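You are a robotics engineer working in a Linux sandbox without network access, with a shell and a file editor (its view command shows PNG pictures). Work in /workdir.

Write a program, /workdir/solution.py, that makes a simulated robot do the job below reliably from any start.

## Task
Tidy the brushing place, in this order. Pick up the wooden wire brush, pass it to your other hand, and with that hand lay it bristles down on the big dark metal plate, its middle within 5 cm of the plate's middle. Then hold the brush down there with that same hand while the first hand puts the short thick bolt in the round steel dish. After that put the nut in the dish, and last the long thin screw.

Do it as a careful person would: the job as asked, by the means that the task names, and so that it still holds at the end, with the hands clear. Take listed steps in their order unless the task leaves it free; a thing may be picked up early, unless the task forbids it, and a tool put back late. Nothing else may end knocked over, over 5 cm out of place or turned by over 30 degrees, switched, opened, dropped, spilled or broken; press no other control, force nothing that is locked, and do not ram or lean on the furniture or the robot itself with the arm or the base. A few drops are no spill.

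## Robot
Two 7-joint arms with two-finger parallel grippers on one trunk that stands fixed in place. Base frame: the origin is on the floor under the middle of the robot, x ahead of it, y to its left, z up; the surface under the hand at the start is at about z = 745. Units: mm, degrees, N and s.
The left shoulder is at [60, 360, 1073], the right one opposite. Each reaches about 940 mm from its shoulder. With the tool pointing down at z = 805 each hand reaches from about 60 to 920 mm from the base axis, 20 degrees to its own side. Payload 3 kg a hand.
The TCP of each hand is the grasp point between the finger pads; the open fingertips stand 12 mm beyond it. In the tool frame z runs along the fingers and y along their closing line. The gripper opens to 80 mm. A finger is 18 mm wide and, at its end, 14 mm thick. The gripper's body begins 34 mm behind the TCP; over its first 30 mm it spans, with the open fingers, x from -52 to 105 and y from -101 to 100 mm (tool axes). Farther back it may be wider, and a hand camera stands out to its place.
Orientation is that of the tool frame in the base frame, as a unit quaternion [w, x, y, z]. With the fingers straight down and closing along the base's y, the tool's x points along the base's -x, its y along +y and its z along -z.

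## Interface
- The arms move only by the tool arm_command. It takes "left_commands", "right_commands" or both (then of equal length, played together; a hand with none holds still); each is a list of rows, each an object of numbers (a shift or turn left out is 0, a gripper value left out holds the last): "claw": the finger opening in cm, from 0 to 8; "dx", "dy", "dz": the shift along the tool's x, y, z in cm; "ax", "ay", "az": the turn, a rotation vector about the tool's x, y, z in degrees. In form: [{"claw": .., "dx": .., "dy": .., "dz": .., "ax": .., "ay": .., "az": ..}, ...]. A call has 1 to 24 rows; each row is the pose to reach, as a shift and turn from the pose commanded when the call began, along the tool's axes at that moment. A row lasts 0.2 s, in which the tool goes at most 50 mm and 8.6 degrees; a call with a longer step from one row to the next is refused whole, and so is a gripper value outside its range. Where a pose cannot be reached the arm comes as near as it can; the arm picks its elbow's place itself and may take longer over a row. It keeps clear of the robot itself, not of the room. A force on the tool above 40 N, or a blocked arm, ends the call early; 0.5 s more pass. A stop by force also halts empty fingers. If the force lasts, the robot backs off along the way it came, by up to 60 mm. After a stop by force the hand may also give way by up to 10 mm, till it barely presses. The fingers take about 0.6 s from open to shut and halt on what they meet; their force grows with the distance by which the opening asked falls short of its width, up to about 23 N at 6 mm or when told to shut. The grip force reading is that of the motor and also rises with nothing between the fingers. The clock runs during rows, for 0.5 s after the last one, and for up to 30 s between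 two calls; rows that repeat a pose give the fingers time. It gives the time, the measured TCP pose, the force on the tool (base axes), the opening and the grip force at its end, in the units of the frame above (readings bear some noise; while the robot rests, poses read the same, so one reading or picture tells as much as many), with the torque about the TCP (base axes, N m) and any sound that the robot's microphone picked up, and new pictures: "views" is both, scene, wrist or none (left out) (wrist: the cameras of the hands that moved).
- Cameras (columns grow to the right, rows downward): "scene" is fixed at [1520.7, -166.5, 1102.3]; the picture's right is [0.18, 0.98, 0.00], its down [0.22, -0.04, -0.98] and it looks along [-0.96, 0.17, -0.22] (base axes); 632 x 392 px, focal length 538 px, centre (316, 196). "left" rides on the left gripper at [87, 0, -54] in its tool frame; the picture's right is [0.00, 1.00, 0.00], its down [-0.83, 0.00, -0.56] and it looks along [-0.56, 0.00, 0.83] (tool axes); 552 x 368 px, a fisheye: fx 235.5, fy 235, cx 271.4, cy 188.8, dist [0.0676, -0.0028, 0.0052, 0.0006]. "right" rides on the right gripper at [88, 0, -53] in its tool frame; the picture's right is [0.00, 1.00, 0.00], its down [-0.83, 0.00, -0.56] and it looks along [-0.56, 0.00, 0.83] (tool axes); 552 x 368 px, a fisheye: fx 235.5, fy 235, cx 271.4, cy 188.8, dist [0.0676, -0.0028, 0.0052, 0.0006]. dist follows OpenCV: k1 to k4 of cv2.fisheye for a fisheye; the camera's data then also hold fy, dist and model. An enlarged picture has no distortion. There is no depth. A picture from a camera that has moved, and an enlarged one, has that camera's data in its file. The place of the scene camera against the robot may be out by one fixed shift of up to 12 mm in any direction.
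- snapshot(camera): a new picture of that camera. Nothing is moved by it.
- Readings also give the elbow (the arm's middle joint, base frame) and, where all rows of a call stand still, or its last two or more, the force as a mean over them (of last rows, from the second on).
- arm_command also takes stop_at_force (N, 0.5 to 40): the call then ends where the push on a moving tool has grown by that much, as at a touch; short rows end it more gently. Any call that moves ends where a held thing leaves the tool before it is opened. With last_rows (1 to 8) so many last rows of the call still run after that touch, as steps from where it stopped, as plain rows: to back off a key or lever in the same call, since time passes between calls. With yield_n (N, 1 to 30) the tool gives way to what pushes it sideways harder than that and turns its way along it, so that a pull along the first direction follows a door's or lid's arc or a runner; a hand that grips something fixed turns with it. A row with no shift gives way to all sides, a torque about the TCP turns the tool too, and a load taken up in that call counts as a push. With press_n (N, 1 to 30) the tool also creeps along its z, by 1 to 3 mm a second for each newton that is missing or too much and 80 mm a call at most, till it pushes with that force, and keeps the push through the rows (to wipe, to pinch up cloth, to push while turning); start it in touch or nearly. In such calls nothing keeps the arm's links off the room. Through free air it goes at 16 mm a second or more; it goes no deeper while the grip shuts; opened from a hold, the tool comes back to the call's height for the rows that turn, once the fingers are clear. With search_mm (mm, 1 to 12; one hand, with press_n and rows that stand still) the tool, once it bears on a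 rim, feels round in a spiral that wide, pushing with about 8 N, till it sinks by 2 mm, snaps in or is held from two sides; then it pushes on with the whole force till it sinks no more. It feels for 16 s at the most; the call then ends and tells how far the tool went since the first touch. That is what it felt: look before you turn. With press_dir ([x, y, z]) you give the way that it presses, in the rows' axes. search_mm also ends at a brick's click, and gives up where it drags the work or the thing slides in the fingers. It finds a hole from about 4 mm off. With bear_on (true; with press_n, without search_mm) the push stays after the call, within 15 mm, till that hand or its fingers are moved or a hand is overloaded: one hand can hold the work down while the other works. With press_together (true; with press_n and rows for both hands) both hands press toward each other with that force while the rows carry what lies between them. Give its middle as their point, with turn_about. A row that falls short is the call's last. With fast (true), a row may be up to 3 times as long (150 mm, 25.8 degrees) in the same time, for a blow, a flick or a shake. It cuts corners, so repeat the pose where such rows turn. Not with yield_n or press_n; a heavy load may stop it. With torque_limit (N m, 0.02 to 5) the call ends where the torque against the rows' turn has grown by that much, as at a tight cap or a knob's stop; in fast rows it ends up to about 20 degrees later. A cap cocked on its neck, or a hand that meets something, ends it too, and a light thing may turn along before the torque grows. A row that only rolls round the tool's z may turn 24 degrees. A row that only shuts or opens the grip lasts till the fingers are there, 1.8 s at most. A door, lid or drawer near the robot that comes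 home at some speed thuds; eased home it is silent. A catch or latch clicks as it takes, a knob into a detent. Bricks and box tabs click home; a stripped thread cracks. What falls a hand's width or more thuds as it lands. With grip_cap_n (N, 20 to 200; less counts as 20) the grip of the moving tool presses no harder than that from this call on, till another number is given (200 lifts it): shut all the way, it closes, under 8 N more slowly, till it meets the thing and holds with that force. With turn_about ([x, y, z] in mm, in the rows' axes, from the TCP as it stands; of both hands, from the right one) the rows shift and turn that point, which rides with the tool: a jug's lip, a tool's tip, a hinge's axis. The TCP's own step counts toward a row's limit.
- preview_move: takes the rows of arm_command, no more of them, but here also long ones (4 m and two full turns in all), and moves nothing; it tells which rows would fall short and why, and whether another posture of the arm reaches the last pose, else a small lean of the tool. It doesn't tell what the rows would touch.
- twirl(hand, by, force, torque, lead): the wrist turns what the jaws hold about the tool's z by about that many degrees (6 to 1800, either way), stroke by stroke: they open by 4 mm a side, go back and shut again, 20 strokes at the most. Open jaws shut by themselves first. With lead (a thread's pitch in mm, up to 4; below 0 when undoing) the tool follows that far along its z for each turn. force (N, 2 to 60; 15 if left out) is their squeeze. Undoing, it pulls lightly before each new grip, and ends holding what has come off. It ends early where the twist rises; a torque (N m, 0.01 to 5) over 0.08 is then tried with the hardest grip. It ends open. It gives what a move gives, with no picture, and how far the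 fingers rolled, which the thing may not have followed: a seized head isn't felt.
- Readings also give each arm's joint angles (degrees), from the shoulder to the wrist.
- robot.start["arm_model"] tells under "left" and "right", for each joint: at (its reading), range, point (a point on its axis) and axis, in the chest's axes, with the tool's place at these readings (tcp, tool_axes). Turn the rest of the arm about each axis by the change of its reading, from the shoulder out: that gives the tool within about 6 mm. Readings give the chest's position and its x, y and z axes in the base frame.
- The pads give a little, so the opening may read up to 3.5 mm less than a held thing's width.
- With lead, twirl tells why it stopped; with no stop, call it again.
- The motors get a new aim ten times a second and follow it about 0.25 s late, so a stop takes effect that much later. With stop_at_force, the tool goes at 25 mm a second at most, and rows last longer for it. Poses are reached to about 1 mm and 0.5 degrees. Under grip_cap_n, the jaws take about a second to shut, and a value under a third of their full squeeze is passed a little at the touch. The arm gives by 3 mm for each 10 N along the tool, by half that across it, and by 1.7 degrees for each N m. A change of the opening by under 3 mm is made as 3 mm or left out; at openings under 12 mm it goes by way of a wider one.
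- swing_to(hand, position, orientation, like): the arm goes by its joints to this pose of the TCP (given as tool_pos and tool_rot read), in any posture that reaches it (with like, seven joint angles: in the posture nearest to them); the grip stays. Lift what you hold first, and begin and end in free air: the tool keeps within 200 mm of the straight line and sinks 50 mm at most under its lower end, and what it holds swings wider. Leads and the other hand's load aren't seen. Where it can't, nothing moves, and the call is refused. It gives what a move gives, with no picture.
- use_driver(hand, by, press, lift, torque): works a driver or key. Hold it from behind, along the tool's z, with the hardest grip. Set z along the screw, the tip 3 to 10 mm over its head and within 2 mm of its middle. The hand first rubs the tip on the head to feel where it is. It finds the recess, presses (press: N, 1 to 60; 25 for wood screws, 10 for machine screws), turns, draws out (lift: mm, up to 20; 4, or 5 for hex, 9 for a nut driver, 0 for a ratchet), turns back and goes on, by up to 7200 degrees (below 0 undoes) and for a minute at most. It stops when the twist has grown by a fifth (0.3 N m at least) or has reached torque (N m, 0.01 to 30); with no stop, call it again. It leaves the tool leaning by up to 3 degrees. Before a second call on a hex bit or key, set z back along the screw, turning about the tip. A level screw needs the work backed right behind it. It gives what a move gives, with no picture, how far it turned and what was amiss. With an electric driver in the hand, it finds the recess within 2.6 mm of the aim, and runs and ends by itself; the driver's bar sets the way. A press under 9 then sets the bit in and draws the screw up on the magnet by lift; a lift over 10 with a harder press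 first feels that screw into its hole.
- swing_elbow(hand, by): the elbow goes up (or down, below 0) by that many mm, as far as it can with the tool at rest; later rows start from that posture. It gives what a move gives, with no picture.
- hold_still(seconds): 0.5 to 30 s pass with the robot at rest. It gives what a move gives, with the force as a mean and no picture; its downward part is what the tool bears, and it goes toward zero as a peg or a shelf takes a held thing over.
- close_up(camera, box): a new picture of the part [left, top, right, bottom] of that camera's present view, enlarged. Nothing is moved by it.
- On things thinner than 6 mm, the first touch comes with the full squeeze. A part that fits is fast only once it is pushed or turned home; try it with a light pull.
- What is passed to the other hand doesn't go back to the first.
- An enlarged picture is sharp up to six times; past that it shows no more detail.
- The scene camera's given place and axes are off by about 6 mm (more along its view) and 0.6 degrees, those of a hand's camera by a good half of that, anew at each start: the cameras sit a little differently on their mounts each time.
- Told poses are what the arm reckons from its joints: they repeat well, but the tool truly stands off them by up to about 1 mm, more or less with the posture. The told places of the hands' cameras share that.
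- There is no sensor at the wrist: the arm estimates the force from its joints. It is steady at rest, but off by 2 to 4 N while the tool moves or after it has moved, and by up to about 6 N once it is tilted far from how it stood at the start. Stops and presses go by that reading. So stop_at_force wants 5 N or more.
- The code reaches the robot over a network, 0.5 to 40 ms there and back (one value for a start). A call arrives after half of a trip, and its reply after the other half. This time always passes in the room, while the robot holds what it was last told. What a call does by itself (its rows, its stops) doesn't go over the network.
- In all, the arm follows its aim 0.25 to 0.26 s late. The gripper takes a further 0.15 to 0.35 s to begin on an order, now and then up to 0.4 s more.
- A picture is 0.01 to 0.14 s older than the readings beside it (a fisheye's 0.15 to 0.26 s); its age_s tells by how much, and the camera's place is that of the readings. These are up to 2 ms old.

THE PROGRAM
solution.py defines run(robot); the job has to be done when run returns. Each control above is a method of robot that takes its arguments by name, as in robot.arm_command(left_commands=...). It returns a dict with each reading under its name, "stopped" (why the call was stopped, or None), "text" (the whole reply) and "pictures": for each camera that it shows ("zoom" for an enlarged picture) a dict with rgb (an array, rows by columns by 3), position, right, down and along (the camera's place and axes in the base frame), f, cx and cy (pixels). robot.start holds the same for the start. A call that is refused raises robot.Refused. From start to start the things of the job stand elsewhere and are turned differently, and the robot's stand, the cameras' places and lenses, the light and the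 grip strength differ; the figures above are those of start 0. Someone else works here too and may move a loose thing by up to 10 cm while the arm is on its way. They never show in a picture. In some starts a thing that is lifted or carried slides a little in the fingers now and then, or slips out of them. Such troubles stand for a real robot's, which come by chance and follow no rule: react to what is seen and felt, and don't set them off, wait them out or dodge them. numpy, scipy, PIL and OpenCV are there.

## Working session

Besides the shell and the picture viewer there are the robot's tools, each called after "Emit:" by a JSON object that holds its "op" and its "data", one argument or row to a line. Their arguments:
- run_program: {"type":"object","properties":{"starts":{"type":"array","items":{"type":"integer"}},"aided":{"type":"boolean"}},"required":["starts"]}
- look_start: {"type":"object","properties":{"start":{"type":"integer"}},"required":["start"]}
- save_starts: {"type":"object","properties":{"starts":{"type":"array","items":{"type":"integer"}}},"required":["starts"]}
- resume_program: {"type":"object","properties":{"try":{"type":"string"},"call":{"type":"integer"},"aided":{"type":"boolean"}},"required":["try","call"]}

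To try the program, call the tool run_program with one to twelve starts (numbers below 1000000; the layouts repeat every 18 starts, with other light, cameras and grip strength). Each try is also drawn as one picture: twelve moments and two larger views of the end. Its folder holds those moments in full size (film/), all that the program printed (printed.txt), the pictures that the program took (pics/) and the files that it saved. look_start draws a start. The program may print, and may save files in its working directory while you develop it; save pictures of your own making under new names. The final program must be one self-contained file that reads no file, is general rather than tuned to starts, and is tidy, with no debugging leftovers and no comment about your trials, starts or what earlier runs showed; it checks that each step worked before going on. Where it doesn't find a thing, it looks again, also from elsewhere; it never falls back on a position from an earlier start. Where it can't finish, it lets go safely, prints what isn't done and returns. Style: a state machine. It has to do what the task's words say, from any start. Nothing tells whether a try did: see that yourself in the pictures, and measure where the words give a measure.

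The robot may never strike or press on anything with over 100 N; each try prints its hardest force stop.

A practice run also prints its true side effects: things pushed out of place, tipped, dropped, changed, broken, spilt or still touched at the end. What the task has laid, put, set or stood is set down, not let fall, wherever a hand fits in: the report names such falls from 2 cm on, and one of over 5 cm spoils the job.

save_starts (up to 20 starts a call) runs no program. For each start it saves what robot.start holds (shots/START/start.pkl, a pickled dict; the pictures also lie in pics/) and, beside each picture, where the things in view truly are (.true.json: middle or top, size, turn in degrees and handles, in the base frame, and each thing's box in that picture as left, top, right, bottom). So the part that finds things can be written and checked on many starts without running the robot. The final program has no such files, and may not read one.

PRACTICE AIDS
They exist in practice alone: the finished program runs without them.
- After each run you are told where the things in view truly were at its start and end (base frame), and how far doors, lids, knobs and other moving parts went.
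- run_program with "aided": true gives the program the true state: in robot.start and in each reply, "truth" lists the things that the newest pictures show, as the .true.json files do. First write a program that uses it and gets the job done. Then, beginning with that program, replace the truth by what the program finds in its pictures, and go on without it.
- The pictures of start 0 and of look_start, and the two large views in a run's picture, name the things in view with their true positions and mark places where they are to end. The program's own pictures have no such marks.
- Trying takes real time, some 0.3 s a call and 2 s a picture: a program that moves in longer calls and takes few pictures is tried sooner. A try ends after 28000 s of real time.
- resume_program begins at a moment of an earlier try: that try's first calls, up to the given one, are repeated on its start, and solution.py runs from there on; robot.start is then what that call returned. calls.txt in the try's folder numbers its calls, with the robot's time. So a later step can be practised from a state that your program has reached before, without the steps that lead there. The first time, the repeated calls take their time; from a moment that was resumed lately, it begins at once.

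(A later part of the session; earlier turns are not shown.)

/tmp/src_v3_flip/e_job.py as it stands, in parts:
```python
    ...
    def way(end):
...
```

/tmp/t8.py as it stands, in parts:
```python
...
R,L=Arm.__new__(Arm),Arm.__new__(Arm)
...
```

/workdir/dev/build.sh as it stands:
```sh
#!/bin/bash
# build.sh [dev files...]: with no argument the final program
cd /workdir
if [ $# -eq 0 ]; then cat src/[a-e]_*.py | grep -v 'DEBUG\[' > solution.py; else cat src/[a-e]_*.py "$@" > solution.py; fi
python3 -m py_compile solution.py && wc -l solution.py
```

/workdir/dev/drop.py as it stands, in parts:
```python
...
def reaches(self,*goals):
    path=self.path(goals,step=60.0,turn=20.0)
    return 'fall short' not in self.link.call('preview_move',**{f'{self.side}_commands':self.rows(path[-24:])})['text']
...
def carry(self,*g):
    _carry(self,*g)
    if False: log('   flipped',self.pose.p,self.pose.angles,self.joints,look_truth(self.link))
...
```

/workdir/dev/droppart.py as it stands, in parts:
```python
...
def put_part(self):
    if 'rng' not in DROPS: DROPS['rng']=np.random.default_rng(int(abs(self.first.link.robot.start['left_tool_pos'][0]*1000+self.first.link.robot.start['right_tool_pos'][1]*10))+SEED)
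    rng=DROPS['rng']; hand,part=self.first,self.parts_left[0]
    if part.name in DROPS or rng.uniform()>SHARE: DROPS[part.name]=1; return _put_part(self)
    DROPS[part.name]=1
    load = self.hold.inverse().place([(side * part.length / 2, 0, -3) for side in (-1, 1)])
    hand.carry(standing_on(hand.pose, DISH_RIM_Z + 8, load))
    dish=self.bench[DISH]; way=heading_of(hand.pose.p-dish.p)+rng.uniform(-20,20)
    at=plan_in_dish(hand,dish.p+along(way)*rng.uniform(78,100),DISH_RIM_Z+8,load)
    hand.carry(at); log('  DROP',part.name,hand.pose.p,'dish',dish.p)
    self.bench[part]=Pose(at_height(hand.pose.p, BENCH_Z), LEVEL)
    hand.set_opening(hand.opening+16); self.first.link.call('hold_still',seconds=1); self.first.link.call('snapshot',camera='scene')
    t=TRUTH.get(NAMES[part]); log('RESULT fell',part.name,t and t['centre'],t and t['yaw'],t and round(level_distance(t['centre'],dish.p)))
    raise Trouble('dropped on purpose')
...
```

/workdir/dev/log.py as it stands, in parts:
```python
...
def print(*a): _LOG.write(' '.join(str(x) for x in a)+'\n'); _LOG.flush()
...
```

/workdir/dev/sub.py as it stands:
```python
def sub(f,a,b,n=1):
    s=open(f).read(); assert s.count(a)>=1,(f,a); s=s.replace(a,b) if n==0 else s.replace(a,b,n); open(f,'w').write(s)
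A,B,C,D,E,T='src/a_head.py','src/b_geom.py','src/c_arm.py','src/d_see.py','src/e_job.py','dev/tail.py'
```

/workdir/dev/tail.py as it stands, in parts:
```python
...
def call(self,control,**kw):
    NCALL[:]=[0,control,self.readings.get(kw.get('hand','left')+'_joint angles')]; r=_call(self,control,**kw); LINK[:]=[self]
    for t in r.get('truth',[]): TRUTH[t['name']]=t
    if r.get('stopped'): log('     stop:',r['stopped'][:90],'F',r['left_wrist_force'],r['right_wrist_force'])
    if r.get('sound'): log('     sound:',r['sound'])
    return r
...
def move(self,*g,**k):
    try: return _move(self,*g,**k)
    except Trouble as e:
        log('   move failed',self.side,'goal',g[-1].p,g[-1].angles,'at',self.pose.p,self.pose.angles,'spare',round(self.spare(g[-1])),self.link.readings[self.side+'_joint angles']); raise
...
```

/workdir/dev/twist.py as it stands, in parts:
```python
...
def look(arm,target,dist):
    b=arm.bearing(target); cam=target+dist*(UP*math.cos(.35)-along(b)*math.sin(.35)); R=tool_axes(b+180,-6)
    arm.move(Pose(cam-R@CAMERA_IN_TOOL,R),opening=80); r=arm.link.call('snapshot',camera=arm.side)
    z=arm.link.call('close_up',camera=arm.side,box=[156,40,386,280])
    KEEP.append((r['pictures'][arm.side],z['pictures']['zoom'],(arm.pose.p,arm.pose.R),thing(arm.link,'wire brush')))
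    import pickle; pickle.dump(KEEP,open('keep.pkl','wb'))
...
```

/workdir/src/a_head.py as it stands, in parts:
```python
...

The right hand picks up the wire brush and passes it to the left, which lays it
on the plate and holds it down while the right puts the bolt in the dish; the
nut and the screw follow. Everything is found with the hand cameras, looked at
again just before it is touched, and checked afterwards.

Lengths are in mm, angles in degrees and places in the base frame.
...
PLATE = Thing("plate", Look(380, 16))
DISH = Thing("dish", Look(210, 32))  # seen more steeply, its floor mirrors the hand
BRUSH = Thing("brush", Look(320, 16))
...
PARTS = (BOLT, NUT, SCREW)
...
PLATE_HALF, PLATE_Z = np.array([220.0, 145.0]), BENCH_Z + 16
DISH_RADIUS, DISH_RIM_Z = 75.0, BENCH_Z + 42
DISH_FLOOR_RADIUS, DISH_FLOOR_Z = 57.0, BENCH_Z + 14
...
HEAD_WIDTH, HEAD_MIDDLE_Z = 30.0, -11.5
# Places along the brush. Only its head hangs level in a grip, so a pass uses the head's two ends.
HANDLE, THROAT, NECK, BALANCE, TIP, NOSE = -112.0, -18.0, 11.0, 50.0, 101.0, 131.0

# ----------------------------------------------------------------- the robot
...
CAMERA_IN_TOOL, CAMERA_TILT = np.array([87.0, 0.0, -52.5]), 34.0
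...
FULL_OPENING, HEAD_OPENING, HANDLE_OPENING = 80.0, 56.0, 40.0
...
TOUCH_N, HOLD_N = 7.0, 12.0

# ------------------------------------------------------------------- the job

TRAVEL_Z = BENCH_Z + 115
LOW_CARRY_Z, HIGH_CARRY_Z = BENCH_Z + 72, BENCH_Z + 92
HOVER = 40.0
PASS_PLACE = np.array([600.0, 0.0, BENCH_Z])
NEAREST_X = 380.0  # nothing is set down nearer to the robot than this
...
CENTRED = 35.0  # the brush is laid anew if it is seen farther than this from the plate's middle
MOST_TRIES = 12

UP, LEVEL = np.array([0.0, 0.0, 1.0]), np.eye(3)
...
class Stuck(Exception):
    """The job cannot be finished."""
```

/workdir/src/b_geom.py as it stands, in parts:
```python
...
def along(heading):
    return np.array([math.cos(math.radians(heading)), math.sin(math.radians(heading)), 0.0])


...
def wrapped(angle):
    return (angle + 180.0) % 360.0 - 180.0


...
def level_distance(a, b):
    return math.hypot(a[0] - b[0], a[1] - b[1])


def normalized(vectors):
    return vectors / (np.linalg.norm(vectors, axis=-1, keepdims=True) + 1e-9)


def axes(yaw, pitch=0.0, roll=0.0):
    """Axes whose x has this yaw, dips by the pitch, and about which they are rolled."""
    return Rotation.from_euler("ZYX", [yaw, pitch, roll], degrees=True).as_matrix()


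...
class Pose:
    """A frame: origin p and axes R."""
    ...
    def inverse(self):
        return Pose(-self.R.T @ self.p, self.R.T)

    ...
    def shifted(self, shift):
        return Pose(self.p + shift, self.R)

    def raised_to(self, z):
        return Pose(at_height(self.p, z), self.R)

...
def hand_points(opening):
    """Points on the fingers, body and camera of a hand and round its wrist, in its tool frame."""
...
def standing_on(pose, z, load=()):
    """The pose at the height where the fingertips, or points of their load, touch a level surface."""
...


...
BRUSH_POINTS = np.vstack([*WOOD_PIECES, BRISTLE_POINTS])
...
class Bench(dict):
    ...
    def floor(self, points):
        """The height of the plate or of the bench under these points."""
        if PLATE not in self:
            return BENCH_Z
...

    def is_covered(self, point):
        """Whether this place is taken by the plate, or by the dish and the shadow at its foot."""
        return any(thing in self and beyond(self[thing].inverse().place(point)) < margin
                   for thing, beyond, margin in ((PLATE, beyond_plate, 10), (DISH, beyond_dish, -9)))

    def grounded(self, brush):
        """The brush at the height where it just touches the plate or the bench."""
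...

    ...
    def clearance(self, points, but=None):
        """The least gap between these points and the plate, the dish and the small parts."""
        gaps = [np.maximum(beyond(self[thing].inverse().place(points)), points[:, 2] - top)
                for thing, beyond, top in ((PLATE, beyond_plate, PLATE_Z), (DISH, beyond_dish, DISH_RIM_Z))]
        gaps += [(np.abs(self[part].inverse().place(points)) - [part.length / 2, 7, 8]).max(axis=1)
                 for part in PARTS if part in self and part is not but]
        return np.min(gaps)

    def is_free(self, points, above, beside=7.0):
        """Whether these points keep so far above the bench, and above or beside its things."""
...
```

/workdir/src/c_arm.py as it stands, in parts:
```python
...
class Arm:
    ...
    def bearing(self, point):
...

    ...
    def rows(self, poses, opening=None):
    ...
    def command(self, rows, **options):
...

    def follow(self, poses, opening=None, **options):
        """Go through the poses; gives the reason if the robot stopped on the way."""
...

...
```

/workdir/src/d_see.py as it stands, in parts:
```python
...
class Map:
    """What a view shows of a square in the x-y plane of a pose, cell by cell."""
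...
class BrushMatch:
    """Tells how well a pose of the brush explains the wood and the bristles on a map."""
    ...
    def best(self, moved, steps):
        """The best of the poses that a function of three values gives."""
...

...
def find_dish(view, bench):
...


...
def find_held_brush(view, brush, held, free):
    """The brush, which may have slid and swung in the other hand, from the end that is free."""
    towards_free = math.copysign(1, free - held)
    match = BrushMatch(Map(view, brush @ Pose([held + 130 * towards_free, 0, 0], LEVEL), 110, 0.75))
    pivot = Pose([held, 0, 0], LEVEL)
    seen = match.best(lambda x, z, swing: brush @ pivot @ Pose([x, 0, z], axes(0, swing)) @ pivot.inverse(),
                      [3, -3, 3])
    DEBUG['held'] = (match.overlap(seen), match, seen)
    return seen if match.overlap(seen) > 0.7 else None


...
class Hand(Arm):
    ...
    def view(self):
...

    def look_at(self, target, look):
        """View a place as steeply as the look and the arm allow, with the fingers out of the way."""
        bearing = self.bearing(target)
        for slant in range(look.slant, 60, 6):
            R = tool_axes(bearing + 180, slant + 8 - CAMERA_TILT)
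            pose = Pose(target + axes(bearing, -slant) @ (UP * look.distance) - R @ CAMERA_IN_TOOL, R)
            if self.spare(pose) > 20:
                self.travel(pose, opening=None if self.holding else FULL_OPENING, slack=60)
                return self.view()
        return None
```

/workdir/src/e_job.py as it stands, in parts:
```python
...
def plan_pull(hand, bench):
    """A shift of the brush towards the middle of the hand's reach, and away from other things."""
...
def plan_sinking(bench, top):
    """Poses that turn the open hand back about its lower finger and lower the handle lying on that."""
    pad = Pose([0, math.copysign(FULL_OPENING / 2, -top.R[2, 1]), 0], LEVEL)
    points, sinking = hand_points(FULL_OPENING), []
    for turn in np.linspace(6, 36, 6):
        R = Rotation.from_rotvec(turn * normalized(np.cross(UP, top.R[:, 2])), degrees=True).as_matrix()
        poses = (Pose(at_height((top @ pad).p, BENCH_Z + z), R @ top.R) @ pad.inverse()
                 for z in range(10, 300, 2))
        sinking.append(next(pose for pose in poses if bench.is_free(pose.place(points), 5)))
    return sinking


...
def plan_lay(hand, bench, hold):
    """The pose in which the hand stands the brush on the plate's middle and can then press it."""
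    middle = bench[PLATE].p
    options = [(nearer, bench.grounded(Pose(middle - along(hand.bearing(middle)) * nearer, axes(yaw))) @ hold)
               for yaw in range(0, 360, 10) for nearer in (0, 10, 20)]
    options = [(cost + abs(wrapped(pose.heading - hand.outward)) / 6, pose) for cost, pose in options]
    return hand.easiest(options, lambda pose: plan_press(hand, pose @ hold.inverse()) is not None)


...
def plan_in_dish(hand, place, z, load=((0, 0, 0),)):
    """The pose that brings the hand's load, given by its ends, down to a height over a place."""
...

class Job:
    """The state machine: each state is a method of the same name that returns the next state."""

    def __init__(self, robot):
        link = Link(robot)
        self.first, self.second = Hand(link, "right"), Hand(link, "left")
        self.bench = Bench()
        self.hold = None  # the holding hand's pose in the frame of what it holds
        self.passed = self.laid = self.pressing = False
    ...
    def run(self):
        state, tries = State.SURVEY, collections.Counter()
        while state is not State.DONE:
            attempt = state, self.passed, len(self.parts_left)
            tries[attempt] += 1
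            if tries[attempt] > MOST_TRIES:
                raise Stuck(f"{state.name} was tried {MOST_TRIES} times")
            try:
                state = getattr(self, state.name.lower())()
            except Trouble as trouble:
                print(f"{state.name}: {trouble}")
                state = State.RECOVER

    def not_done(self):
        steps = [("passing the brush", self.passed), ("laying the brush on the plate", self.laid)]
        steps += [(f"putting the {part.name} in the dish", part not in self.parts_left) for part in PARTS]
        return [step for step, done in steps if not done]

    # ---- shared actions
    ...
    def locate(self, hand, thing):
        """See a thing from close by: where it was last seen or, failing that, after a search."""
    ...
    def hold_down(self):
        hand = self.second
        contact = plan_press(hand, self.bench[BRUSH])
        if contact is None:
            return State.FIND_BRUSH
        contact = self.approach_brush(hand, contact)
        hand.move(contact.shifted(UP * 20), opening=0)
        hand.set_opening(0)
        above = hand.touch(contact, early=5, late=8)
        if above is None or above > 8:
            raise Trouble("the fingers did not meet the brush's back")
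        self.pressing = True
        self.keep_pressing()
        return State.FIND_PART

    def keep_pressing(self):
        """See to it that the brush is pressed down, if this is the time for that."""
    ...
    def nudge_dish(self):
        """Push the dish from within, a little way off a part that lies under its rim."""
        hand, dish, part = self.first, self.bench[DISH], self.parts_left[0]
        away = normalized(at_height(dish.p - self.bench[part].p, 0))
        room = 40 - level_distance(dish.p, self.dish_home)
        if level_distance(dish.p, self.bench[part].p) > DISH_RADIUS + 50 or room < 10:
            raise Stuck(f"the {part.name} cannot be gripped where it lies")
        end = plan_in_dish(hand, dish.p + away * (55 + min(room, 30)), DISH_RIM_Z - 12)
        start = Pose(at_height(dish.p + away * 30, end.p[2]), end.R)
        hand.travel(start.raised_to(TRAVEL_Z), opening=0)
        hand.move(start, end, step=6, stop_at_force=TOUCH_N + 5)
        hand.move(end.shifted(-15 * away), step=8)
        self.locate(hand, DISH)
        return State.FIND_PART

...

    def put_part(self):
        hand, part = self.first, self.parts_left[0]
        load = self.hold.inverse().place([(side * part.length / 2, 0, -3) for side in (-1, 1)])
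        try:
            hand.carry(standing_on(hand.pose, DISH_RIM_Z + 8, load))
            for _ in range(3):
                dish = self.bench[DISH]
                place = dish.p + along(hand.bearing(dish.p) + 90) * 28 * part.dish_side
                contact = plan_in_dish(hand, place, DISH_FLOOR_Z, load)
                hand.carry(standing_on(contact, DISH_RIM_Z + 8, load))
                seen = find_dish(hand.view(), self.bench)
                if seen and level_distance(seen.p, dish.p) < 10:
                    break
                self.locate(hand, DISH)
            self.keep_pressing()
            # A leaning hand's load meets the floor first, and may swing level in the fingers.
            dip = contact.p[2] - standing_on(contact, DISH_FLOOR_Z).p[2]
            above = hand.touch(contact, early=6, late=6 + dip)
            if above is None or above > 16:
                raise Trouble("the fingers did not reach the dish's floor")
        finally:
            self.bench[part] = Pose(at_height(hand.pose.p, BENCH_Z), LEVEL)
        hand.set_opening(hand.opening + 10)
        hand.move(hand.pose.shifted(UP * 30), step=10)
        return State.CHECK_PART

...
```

```bash
cd /workdir; for d in runs/025_start*; do echo $d $(grep -E "RESULT|NUDGE_DISH w" $d/log.txt | sed 's/ wR.*//; s/RESULT fell//' | tr '\n' ';'); done; sed -n '/DROP/,$p' runs/025_start1/log.txt | grep -v swung | cut -c1-210 | head -32; echo; tail -22 runs/025_start10/log.txt | grep -v swung | cut -c1-140
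```

```text
runs/025_start1 bolt [745.0, -430.0, 750.0] -72.0 65;
runs/025_start10 bolt [766.0, -290.0, 750.0] 149.0 92;139s NUDGE_DISH; nut [724.0, -379.0, 751.0] 101.0 75;264s NUDGE_DISH;283s NUDGE_DISH;296s NUDGE_DISH;
runs/025_start13 bolt [767.0, -248.0, 750.0] -80.0 87;115s NUDGE_DISH; nut [718.0, -353.0, 752.0] -39.0 98; screw [772.0, -241.0, 749.0] 95.0 117;
runs/025_start15 bolt [814.0, -276.0, 750.0] -83.0 95;113s NUDGE_DISH; nut [944.0, -321.0, 748.0] 36.0 114;188s NUDGE_DISH;202s NUDGE_DISH;
runs/025_start17 bolt [726.0, -188.0, 750.0] 128.0 82;184s NUDGE_DISH;198s NUDGE_DISH;210s NUDGE_DISH; nut [792.0, -302.0, 748.0] -115.0 70;303s NUDGE_DISH;316s NUDGE_DISH;
runs/025_start4 nut [762.0, -230.0, 748.0] 158.0 86;173s NUDGE_DISH; screw [771.0, -208.0, 749.0] 111.0 106;
runs/025_start5 bolt [783.0, -174.0, 750.0] 79.0 149; nut [742.0, -259.0, 748.0] 145.0 90; screw [746.0, -257.0, 749.0] 128.0 89;224s NUDGE_DISH;238s NUDGE_DISH;
runs/025_start8 bolt [764.0, -308.0, 750.0] -79.0 102; nut [775.0, -323.0, 752.0] -88.0 84;186s NUDGE_DISH;
  DROP bolt [ 739.7 -398.7  807.9] dish [ 759.3 -493.   787. ]
RESULT fell bolt [745.0, -430.0, 750.0] -72.0 65
98s RECOVER wR 22.0 wL 0.0 FL [-0.8, 1.0, 11.3] brush [545.0, 254.0, 781.0] -89.0 0
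100s CHECK_PART wR 38.1 wL 0.0 FL [-0.5, 1.0, 10.9] brush [545.0, 254.0, 781.0] -89.0 0
   spot r dish [ 757.9 -491.6  787. ] [0. 0. 0.] ERR [-3.1  0.4] 0.97
   contents 0 []
   contents 0 []
106s FIND_PART wR 80.0 wL 0.0 FL [-0.5, 1.1, 10.9] brush [545.0, 254.0, 781.0] -89.0 0
   spot r bolt NONE 
   spot r bolt NONE 
   spot r bolt NONE 
   spot r bolt NONE 
   spot r bolt NONE 
   spot r bolt NONE 
   spot r bolt NONE 
   spot r bolt NONE 
   spot r bolt NONE 
   spot r bolt NONE 
   move failed right goal [390.9  48.8 995.4] [-129.  -10.  180.] at [544.8  51.5 995.5] [-139.1  -10.1  179.9] spare 105 [2.6, 33.6, 46.9, 92.3, -23.6, 75.5, 14.0]
  !! Trouble the right arm fell short
141s RECOVER wR 80.0 wL 0.0 FL [0.7, 0.1, 11.2] brush [546.0, 253.0, 781.0] -89.0 0
141s CHECK_PART wR 80.0 wL 0.0 FL [0.7, 0.1, 11.2] brush [546.0, 253.0, 781.0] -89.0 0
   spot r dish [ 759.3 -492.3  787. ] [0. 0. 0.] ERR [-1.7 -0.3] 0.97
   contents 0 []
   contents 0 []
148s FIND_PART wR 80.0 wL 0.0 FL [0.8, 0.4, 11.1] brush [546.0, 253.0, 781.0] -89.0 0
   spot r bolt NONE 
   spot r bolt NONE 
   spot r bolt NONE 
   spot r bolt NONE 
   spot r bolt NONE 
   spot r bolt NONE 

   spot r nut NONE 
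   spot r nut NONE 
   spot r nut [ 720.5 -381.2  749. ] [-165.9    0.     0. ] ERR [-3.5 -2.2] 
   spot r nut [ 728.6 -379.2  749. ] [-166.4    0.     0. ] ERR [ 4.6 -0.2] 
264s GRIP_PART wR 80.0 wL 16.0 FL [0.8, -0.6, 1.3] brush [616.0, 317.0, 781.0] 90.0 0
264s NUDGE_DISH wR 80.0 wL 16.0 FL [0.8, -0.6, 1.3] brush [616.0, 317.0, 781.0] 90.0 0
   spot r dish [ 792.6 -406.1  787. ] [0. 0. 0.] ERR [-3.4 -0.1] 0.96
273s FIND_PART wR 80.0 wL 16.0 FL [1.8, -0.5, 0.4] brush [616.0, 317.0, 781.0] 90.0 0
   spot r nut NONE 
   spot r nut NONE 
   spot r nut [ 721.7 -380.4  749. ] [114.   0.   0.] ERR [-2.3 -1.4] 
   spot r nut [ 727.1 -379.7  749. ] [169.7   0.    0. ] ERR [ 3.1 -0.7] 
283s GRIP_PART wR 80.0 wL 16.0 FL [2.6, -0.2, 1.0] brush [616.0, 317.0, 781.0] 90.0 0
283s NUDGE_DISH wR 80.0 wL 16.0 FL [2.6, -0.2, 1.0] brush [616.0, 317.0, 781.0] 90.0 0
   spot r dish [ 796.1 -408.8  787. ] [0. 0. 0.] ERR [-2.9  0.2] 0.98
293s FIND_PART wR 80.0 wL 16.0 FL [0.4, 0.3, 0.4] brush [616.0, 317.0, 781.0] 90.0 0
   spot r nut [ 726.1 -380.   749. ] [141.9   0.    0. ] ERR [ 2.1 -1. ] 
296s GRIP_PART wR 80.0 wL 16.0 FL [-0.6, 0.1, 0.4] brush [616.0, 317.0, 781.0] 90.0 0
296s NUDGE_DISH wR 80.0 wL 16.0 FL [-0.6, 0.1, 0.4] brush [616.0, 317.0, 781.0] 90.0 0
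  !! Stuck the nut cannot be gripped where it lies
```

```bash
cd /workdir; cp -r src /tmp/src_v4; echo "hover dish looks:" $(cat runs/01[2-9]_*/log.txt runs/02*/log.txt | grep -c "   find_dish") "none:" $(cat runs/01[2-9]_*/log.txt runs/02*/log.txt | grep -c "find_dish NONE"); cat runs/01[2-9]_*/log.txt runs/02*/log.txt | grep "   find_dish" | awk '{print $NF}' | sort -n | head -3 | tr '\n' ' '; cat runs/01[2-9]_*/log.txt runs/02*/log.txt | grep "   find_dish" | sed 's/.*ERR \[//; s/\].*//' | awk '{d=sqrt($1*$1+$2*$2); if(d>m)m=d} END{print "max err",m}'; dev/build.sh; awk 'length>100{print FILENAME":"FNR": "length}' src/*.py | wc -l; awk 'length>100{print FILENAME":"FNR": "$0}' src/*.py | cut -c1-140; python3 - <<'EOF'
import ast,collections,re
s=open('/workdir/solution.py').read(); t=ast.parse(s)
words=collections.Counter(re.findall(r'[A-Za-z_]\w*',s))
defs=set()
for n in ast.walk(t):
    if isinstance(n,(ast.FunctionDef,ast.ClassDef)): defs.add(n.name)
    if isinstance(n,ast.Name) and isinstance(n.ctx,ast.Store): defs.add(n.id)
    if isinstance(n,ast.Attribute) and isinstance(n.ctx,ast.Store): defs.add(n.attr)
    if isinstance(n,ast.arg): defs.add(n.arg)
print([d for d in defs if words[d]<2])
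EOF
python3 -m pyflakes solution.py 2>&1 | head -3
```

```text
hover dish looks: 150 none: 1
0.5 0.53 0.54 max err 6.35689
1270 solution.py
28
src/b_geom.py:99:     """The pose at the height where the fingertips, or points of their load, touch a level surface."""
src/b_geom.py:146:                    for thing, beyond, margin in ((PLATE, beyond_plate, 10), (DISH, beyond_dish, -9)))
src/b_geom.py:161:                 for thing, beyond, top in ((PLATE, beyond_plate, PLATE_Z), (DISH, beyond_dish, DISH_RIM_Z))]
src/c_arm.py:109:             stopped = self.command(self.rows(poses[first:first + 20], opening), **options)["stopped"]
src/c_arm.py:124:         corners = [pose.raised_to(TRAVEL_Z) for pose in (self.pose, goal) if pose.p[2] < TRAVEL_Z - 5]
src/c_arm.py:131:         if math.dist(self.pose.p, place) > 20 or np.abs(self.joints - self.usual_joints)[[1, 2, 4]].max() > 25:
src/c_arm.py:132:             self.link.call("swing_to", hand=self.side, position=place.tolist(), orientation=[0, 0, 1, 0],
src/d_see.py:238:     seen = match.best(lambda x, z, swing: brush @ pivot @ Pose([x, 0, z], axes(0, swing)) @ pivot.inverse(),
src/d_see.py:295:         """View a place as steeply as the look and the arm allow, with the fingers out of the way."""
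src/d_see.py:299:             pose = Pose(target + axes(bearing, -slant) @ (UP * look.distance) - R @ CAMERA_IN_TOOL, R)
src/e_job.py:45:         return 1000 * blocked + level_distance(bench[BRUSH].p + pull, middle) - 3 * min(gaps[-1], 50)
src/e_job.py:58:             and points[:, 0].min() > NEAREST_X - spare and bench.clearance(points + UP * (floor[0] + 8)) > 4)
src/e_job.py:62:     """Poses that roll the brush on its nose; the hand is too wide to lie flat, so the handle rises."""
src/e_job.py:77:     """Poses that turn the open hand back about its lower finger and lower the handle lying on that."""
src/e_job.py:81:         R = Rotation.from_rotvec(turn * normalized(np.cross(UP, top.R[:, 2])), degrees=True).as_matrix()
src/e_job.py:110:     for x, y, turn in itertools.product(range(440, 741, 30), range(-150, 391, 30), (0, 20, 160, 180, 200, 340)):
src/e_job.py:130:     options = [(nearer, bench.grounded(Pose(middle - along(hand.bearing(middle)) * nearer, axes(yaw))) @ hold)
src/e_job.py:132:     options = [(cost + abs(wrapped(pose.heading - hand.outward)) / 6, pose) for cost, pose in options]
src/e_job.py:137:     """The pose in which the open fingers stand astride a small part, with a clear view from above."""
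src/e_job.py:163: State = enum.Enum("State", """SURVEY FIND_BRUSH TURN_UP SET_OUT DRAW_NEARER GRIP_BRUSH PASS_BRUSH LAY_BRUSH
src/e_job.py:164:                               CHECK_BRUSH HOLD_DOWN FIND_PART NUDGE_DISH GRIP_PART PUT_PART CHECK_PART
src/e_job.py:195:         steps += [(f"putting the {part.name} in the dish", part not in self.parts_left) for part in PARTS]
src/e_job.py:205:         """Look for a thing in a hand's newest view, and note the parts that the first hand reaches."""
src/e_job.py:271:             if all(self.bench.is_free(brush.place(BRUSH_POINTS), 18, 18) for brush in brushes if brush.p[2] > z - 3):
src/e_job.py:353:         hand.move(hand.pose.shifted(plan_pull(hand, self.bench) + UP * 2), step=5, stop_at_force=TOUCH_N + 2)
src/e_job.py:433:             hand.command([{}] * 5, press_n=HOLD_N, press_dir=(-UP @ hand.pose.R).tolist(), bear_on=True)
src/e_job.py:516:         """The part is in the dish once that shows more black than before, from one of two places."""
src/e_job.py:553:         print(f"Stopped because {reason}. Not done: {', '.join(job.not_done()) or 'the last check'}.")
['check_brush', 'grip_part', 'draw_nearer', 'recover', 'turn_up', 'put_part', 'survey', '__matmul__', 'release', 'grip_brush', 'find_part', 'set_out', 'nudge_dish', 'hold_down', 'pass_brush', 'check_part', 'lay_brush']
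python3.13: No module named pyflakes
```

```bash
cd /workdir; cat > /tmp/ed.py <<'EOF'
exec(open('/workdir/dev/sub.py').read())
# ---- head
sub(A,'''The right hand picks up the wire brush and passes it to the left, which lays it
on the plate and holds it down while the right puts the bolt in the dish; the
nut and the screw follow. Everything is found with the hand cameras, looked at
again just before it is touched, and checked afterwards.
''','''The first hand, the one on the dish's side, picks up the wire brush and passes it
to the second. That lays it on the plate and holds it down while the first puts
the bolt in the dish; the nut and the screw follow. Everything is found with the
hand cameras, looked at again just before it is touched, and checked afterwards.
''')
sub(A,'''# Places along the brush. Only its head hangs level in a grip, so a pass uses the head's two ends.
HANDLE, THROAT, NECK, BALANCE, TIP, NOSE = -112.0, -18.0, 11.0, 50.0, 101.0, 131.0
''','''# Places along the brush. Held by the head it hangs level, so a pass uses the head's two ends.
HANDLE, THROAT = -112.0, -18.0
NECK, BALANCE, TIP, NOSE = 11.0, 50.0, 101.0, 131.0
''')
sub(A,'HOVER = 40.0\n','HOVER = 40.0  # a small part gets its last look from this far above the grip\n')
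sub(A,'MOST_TRIES = 12\n','DISH_LEEWAY = 40.0  # the dish is never pushed farther than this from its place\nMOST_TRIES = 12\n')
# ---- geometry
sub(B,'"""The pose at the height where the fingertips, or points of their load, touch a level surface."""','"""The pose, lowered or raised until the fingertips or their load touch this level."""')
sub(B,'''        return any(thing in self and beyond(self[thing].inverse().place(point)) < margin
                   for thing, beyond, margin in ((PLATE, beyond_plate, 10), (DISH, beyond_dish, -9)))
''','''        covers = (PLATE, beyond_plate, 10), (DISH, beyond_dish, -9)
        return any(thing in self and beyond(self[thing].inverse().place(point)) < margin
                   for thing, beyond, margin in covers)
''')
sub(B,'''        gaps = [np.maximum(beyond(self[thing].inverse().place(points)), points[:, 2] - top)
                for thing, beyond, top in ((PLATE, beyond_plate, PLATE_Z), (DISH, beyond_dish, DISH_RIM_Z))]
''','''        solids = (PLATE, beyond_plate, PLATE_Z), (DISH, beyond_dish, DISH_RIM_Z)
        gaps = [np.maximum(beyond(self[thing].inverse().place(points)), points[:, 2] - top)
                for thing, beyond, top in solids]
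''')
s=open(B).read().rstrip('\n')+'\n'; open(B,'w').write(s)
# ---- arm
sub(C,'''            stopped = self.command(self.rows(poses[first:first + 20], opening), **options)["stopped"]
            if stopped:
                return stopped
''','''            reply = self.command(self.rows(poses[first:first + 20], opening), **options)
            if reply["stopped"]:
                return reply["stopped"]
''')
sub(C,'''        corners = [pose.raised_to(TRAVEL_Z) for pose in (self.pose, goal) if pose.p[2] < TRAVEL_Z - 5]
        self.move(*corners, goal, **options)
''','''        low_ends = [pose for pose in (self.pose, goal) if pose.p[2] < TRAVEL_Z - 5]
        self.move(*(pose.raised_to(TRAVEL_Z) for pose in low_ends), goal, **options)
''')
sub(C,'''        if math.dist(self.pose.p, place) > 20 or np.abs(self.joints - self.usual_joints)[[1, 2, 4]].max() > 25:
            self.link.call("swing_to", hand=self.side, position=place.tolist(), orientation=[0, 0, 1, 0],
                           like=self.usual_joints.tolist())
''','''        rolled = np.abs(self.joints - self.usual_joints)[[2, 4]].max()
        if math.dist(self.pose.p, place) > 20 or rolled > 25:
            self.link.call("swing_to", hand=self.side, position=place.tolist(),
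                           orientation=[0, 0, 1, 0], like=self.usual_joints.tolist())
''')
# ---- seeing
sub(D,'''    towards_free = math.copysign(1, free - held)
    match = BrushMatch(Map(view, brush @ Pose([held + 130 * towards_free, 0, 0], LEVEL), 110, 0.75))
    pivot = Pose([held, 0, 0], LEVEL)
    seen = match.best(lambda x, z, swing: brush @ pivot @ Pose([x, 0, z], axes(0, swing)) @ pivot.inverse(),
                      [3, -3, 3])
''','''    def slipped(x, z, swing):
        return brush @ Pose([held + x, 0, z], axes(0, swing)) @ Pose([-held, 0, 0], LEVEL)

    towards_free = math.copysign(1, free - held)
    match = BrushMatch(Map(view, brush @ Pose([held + 130 * towards_free, 0, 0], LEVEL), 110, 0.75))
    seen = match.best(slipped, [3, -3, 3])
''')
sub(D,'"""View a place as steeply as the look and the arm allow, with the fingers out of the way."""','"""View a place as steeply as the look and the arm allow, past the open fingers."""')
sub(D,'''            pose = Pose(target + axes(bearing, -slant) @ (UP * look.distance) - R @ CAMERA_IN_TOOL, R)
''','''            eye = target + axes(bearing, -slant) @ (UP * look.distance)
            pose = Pose(eye - R @ CAMERA_IN_TOOL, R)
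''')
sub(D,'FULL_OPENING, slack=60)','FULL_OPENING, slack=math.inf)')
# ---- planning
sub(E,'''        return 1000 * blocked + level_distance(bench[BRUSH].p + pull, middle) - 3 * min(gaps[-1], 50)

    points = bench[BRUSH].place(BRUSH_POINTS)
''','''        return 1000 * blocked + level_distance(brush.p + pull, middle) - 3 * min(gaps[-1], 50)

    brush = bench[BRUSH]
    points = brush.place(BRUSH_POINTS)
''')
sub(E,'''            and points[:, 0].min() > NEAREST_X - spare and bench.clearance(points + UP * (floor[0] + 8)) > 4)
''','''            and points[:, 0].min() > NEAREST_X - spare
            and bench.clearance(points + UP * (floor[0] + 8)) > 4)
''')
sub(E,'"""Poses that roll the brush on its nose; the hand is too wide to lie flat, so the handle rises."""','"""Poses that roll the brush on its nose, its handle raised as far as the wide hand needs."""')
sub(E,'"""Poses that turn the open hand back about its lower finger and lower the handle lying on that."""','"""Poses that turn the open hand back and let down the handle that lies on its lower finger."""')
sub(E,'''    points, sinking = hand_points(FULL_OPENING), []
''','''    axis = normalized(np.cross(UP, top.R[:, 2]))
    points, sinking = hand_points(FULL_OPENING), []
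''')
sub(E,'''        R = Rotation.from_rotvec(turn * normalized(np.cross(UP, top.R[:, 2])), degrees=True).as_matrix()
''','''        R = Rotation.from_rotvec(turn * axis, degrees=True).as_matrix()
''')
sub(E,'''    for x, y, turn in itertools.product(range(440, 741, 30), range(-150, 391, 30), (0, 20, 160, 180, 200, 340)):
''','''    turns = 0, 20, 160, 180, 200, 340
    for x, y, turn in itertools.product(range(440, 741, 30), range(-150, 391, 30), turns):
''')
sub(E,'''    middle = bench[PLATE].p
    options = [(nearer, bench.grounded(Pose(middle - along(hand.bearing(middle)) * nearer, axes(yaw))) @ hold)
               for yaw in range(0, 360, 10) for nearer in (0, 10, 20)]
    options = [(cost + abs(wrapped(pose.heading - hand.outward)) / 6, pose) for cost, pose in options]
''','''    middle, options = bench[PLATE].p, []
    for yaw, nearer in itertools.product(range(0, 360, 10), (0, 10, 20)):
        pose = bench.grounded(Pose(middle - along(hand.bearing(middle)) * nearer, axes(yaw))) @ hold
        options.append((nearer + abs(wrapped(pose.heading - hand.outward)) / 6, pose))
''')
sub(E,'"""The pose in which the open fingers stand astride a small part, with a clear view from above."""','"""The pose in which the open fingers stand astride a small part that the camera can see."""')
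s=open(E).read()
a=s.index('# ------------------------------------------------------------------- the job'); b=s.index('class Job:')
s=s[:a]+'''# --------------------------------------------------------- the state machine

class State(enum.Enum):
    SURVEY = "finding the plate and the dish"
    FIND_BRUSH = "finding the brush"
    TURN_UP = "turning the toppled brush up"
    SET_OUT = "making room for the toppled brush"
    DRAW_NEARER = "drawing the brush nearer"
    GRIP_BRUSH = "gripping the brush"
    PASS_BRUSH = "passing the brush"
    LAY_BRUSH = "laying the brush on the plate"
    CHECK_BRUSH = "checking the brush on the plate"
    HOLD_DOWN = "holding the brush down"
    FIND_PART = "finding a part"
    NUDGE_DISH = "pushing the dish off a part"
    GRIP_PART = "gripping a part"
    PUT_PART = "putting a part in the dish"
    CHECK_PART = "checking the dish"
    RELEASE = "letting go of the brush"
    RECOVER = "starting over"
    DONE = "done"


'''+s[b:]
open(E,'w').write(s)
sub(E,'raise Stuck(f"{state.name} was tried {MOST_TRIES} times")','raise Stuck(f"{state.value} was tried {MOST_TRIES} times")')
sub(E,'print(f"{state.name}: {trouble}")','print(f"While {state.value}: {trouble}")')
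sub(E,'''        steps = [("passing the brush", self.passed), ("laying the brush on the plate", self.laid)]
        steps += [(f"putting the {part.name} in the dish", part not in self.parts_left) for part in PARTS]
        return [step for step, done in steps if not done]
''','''        steps = [(State.PASS_BRUSH, self.passed), (State.LAY_BRUSH, self.laid)]
        left = [state.value for state, done in steps if not done]
        left += [f"putting the {part.name} in the dish" for part in self.parts_left]
        return ", ".join(left) or State.CHECK_BRUSH.value
''')
sub(E,'''Not done: {', '.join(job.not_done()) or 'the last check'}.")''','''Not done: {job.not_done()}.")''')
sub(E,'''"""Look for a thing in a hand's newest view, and note the parts that the first hand reaches."""''','''"""Look for a thing in a hand's newest view; the first hand also notes the parts."""''')
sub(E,'''            if all(self.bench.is_free(brush.place(BRUSH_POINTS), 18, 18) for brush in brushes if brush.p[2] > z - 3):
''','''            if all(self.bench.is_free(brush.place(BRUSH_POINTS), 18, 18)
                   for brush in brushes if brush.p[2] > z - 3):
''')
sub(E,'''        hand.move(hand.pose.shifted(plan_pull(hand, self.bench) + UP * 2), step=5, stop_at_force=TOUCH_N + 2)
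''','''        pull = plan_pull(hand, self.bench) + UP * 2
        hand.move(hand.pose.shifted(pull), step=5, stop_at_force=TOUCH_N + 2)
''')
sub(E,'''            hand.command([{}] * 5, press_n=HOLD_N, press_dir=(-UP @ hand.pose.R).tolist(), bear_on=True)
''','''            down = (-UP @ hand.pose.R).tolist()
            hand.command([{}] * 5, press_n=HOLD_N, press_dir=down, bear_on=True)
''')
sub(E,'"""The part is in the dish once that shows more black than before, from one of two places."""','"""The part is in the dish if that shows more black than before, from either of two places."""'.replace('if that shows more black than before, from either of two places','if one of two looks shows more black in it than before'))
sub(E,'room = 40 -','room = DISH_LEEWAY -')
s=open(E).read()
a=s.index('    def put_part(self):'); b=s.index('            self.keep_pressing()\n            # A leaning')
s=s[:a]+'''    def carry_over_dish(self, part, load):
        """Bring a part to just above the dish's rim; gives the pose in which it meets the floor."""
        hand, dish = self.first, self.bench[DISH]
        place = dish.p + along(hand.bearing(dish.p) + 90) * 28 * part.dish_side
        contact = plan_in_dish(hand, place, DISH_FLOOR_Z, load)
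        hand.carry(standing_on(contact, DISH_RIM_Z + 8, load))
        return contact

    def put_part(self):
        hand, part = self.first, self.parts_left[0]
        load = self.hold.inverse().place([(side * part.length / 2, 0, -3) for side in (-1, 1)])
        try:
            hand.carry(standing_on(hand.pose, DISH_RIM_Z + 8, load))
            contact = self.carry_over_dish(part, load)
            seen = find_dish(hand.view(), self.bench)
            if seen is None or level_distance(seen.p, self.bench[DISH].p) > 10:
                self.locate(hand, DISH)
                contact = self.carry_over_dish(part, load)
'''+s[b:]
open(E,'w').write(s)
EOF
python3 /tmp/ed.py; dev/build.sh; awk 'length>100{print FILENAME":"FNR": "length" "$0}' src/*.py | cut -c1-150; python3 /tmp/t8.py > /tmp/t8_after.txt 2>&1; diff <(sed 's/ [0-9.]*s$//' /tmp/t8_before.txt) <(sed 's/ [0-9.]*s$//' /tmp/t8_after.txt) | cut -c1-220;  dev/build.sh dev/tail.py
```

```text
1303 solution.py
1384 solution.py
```

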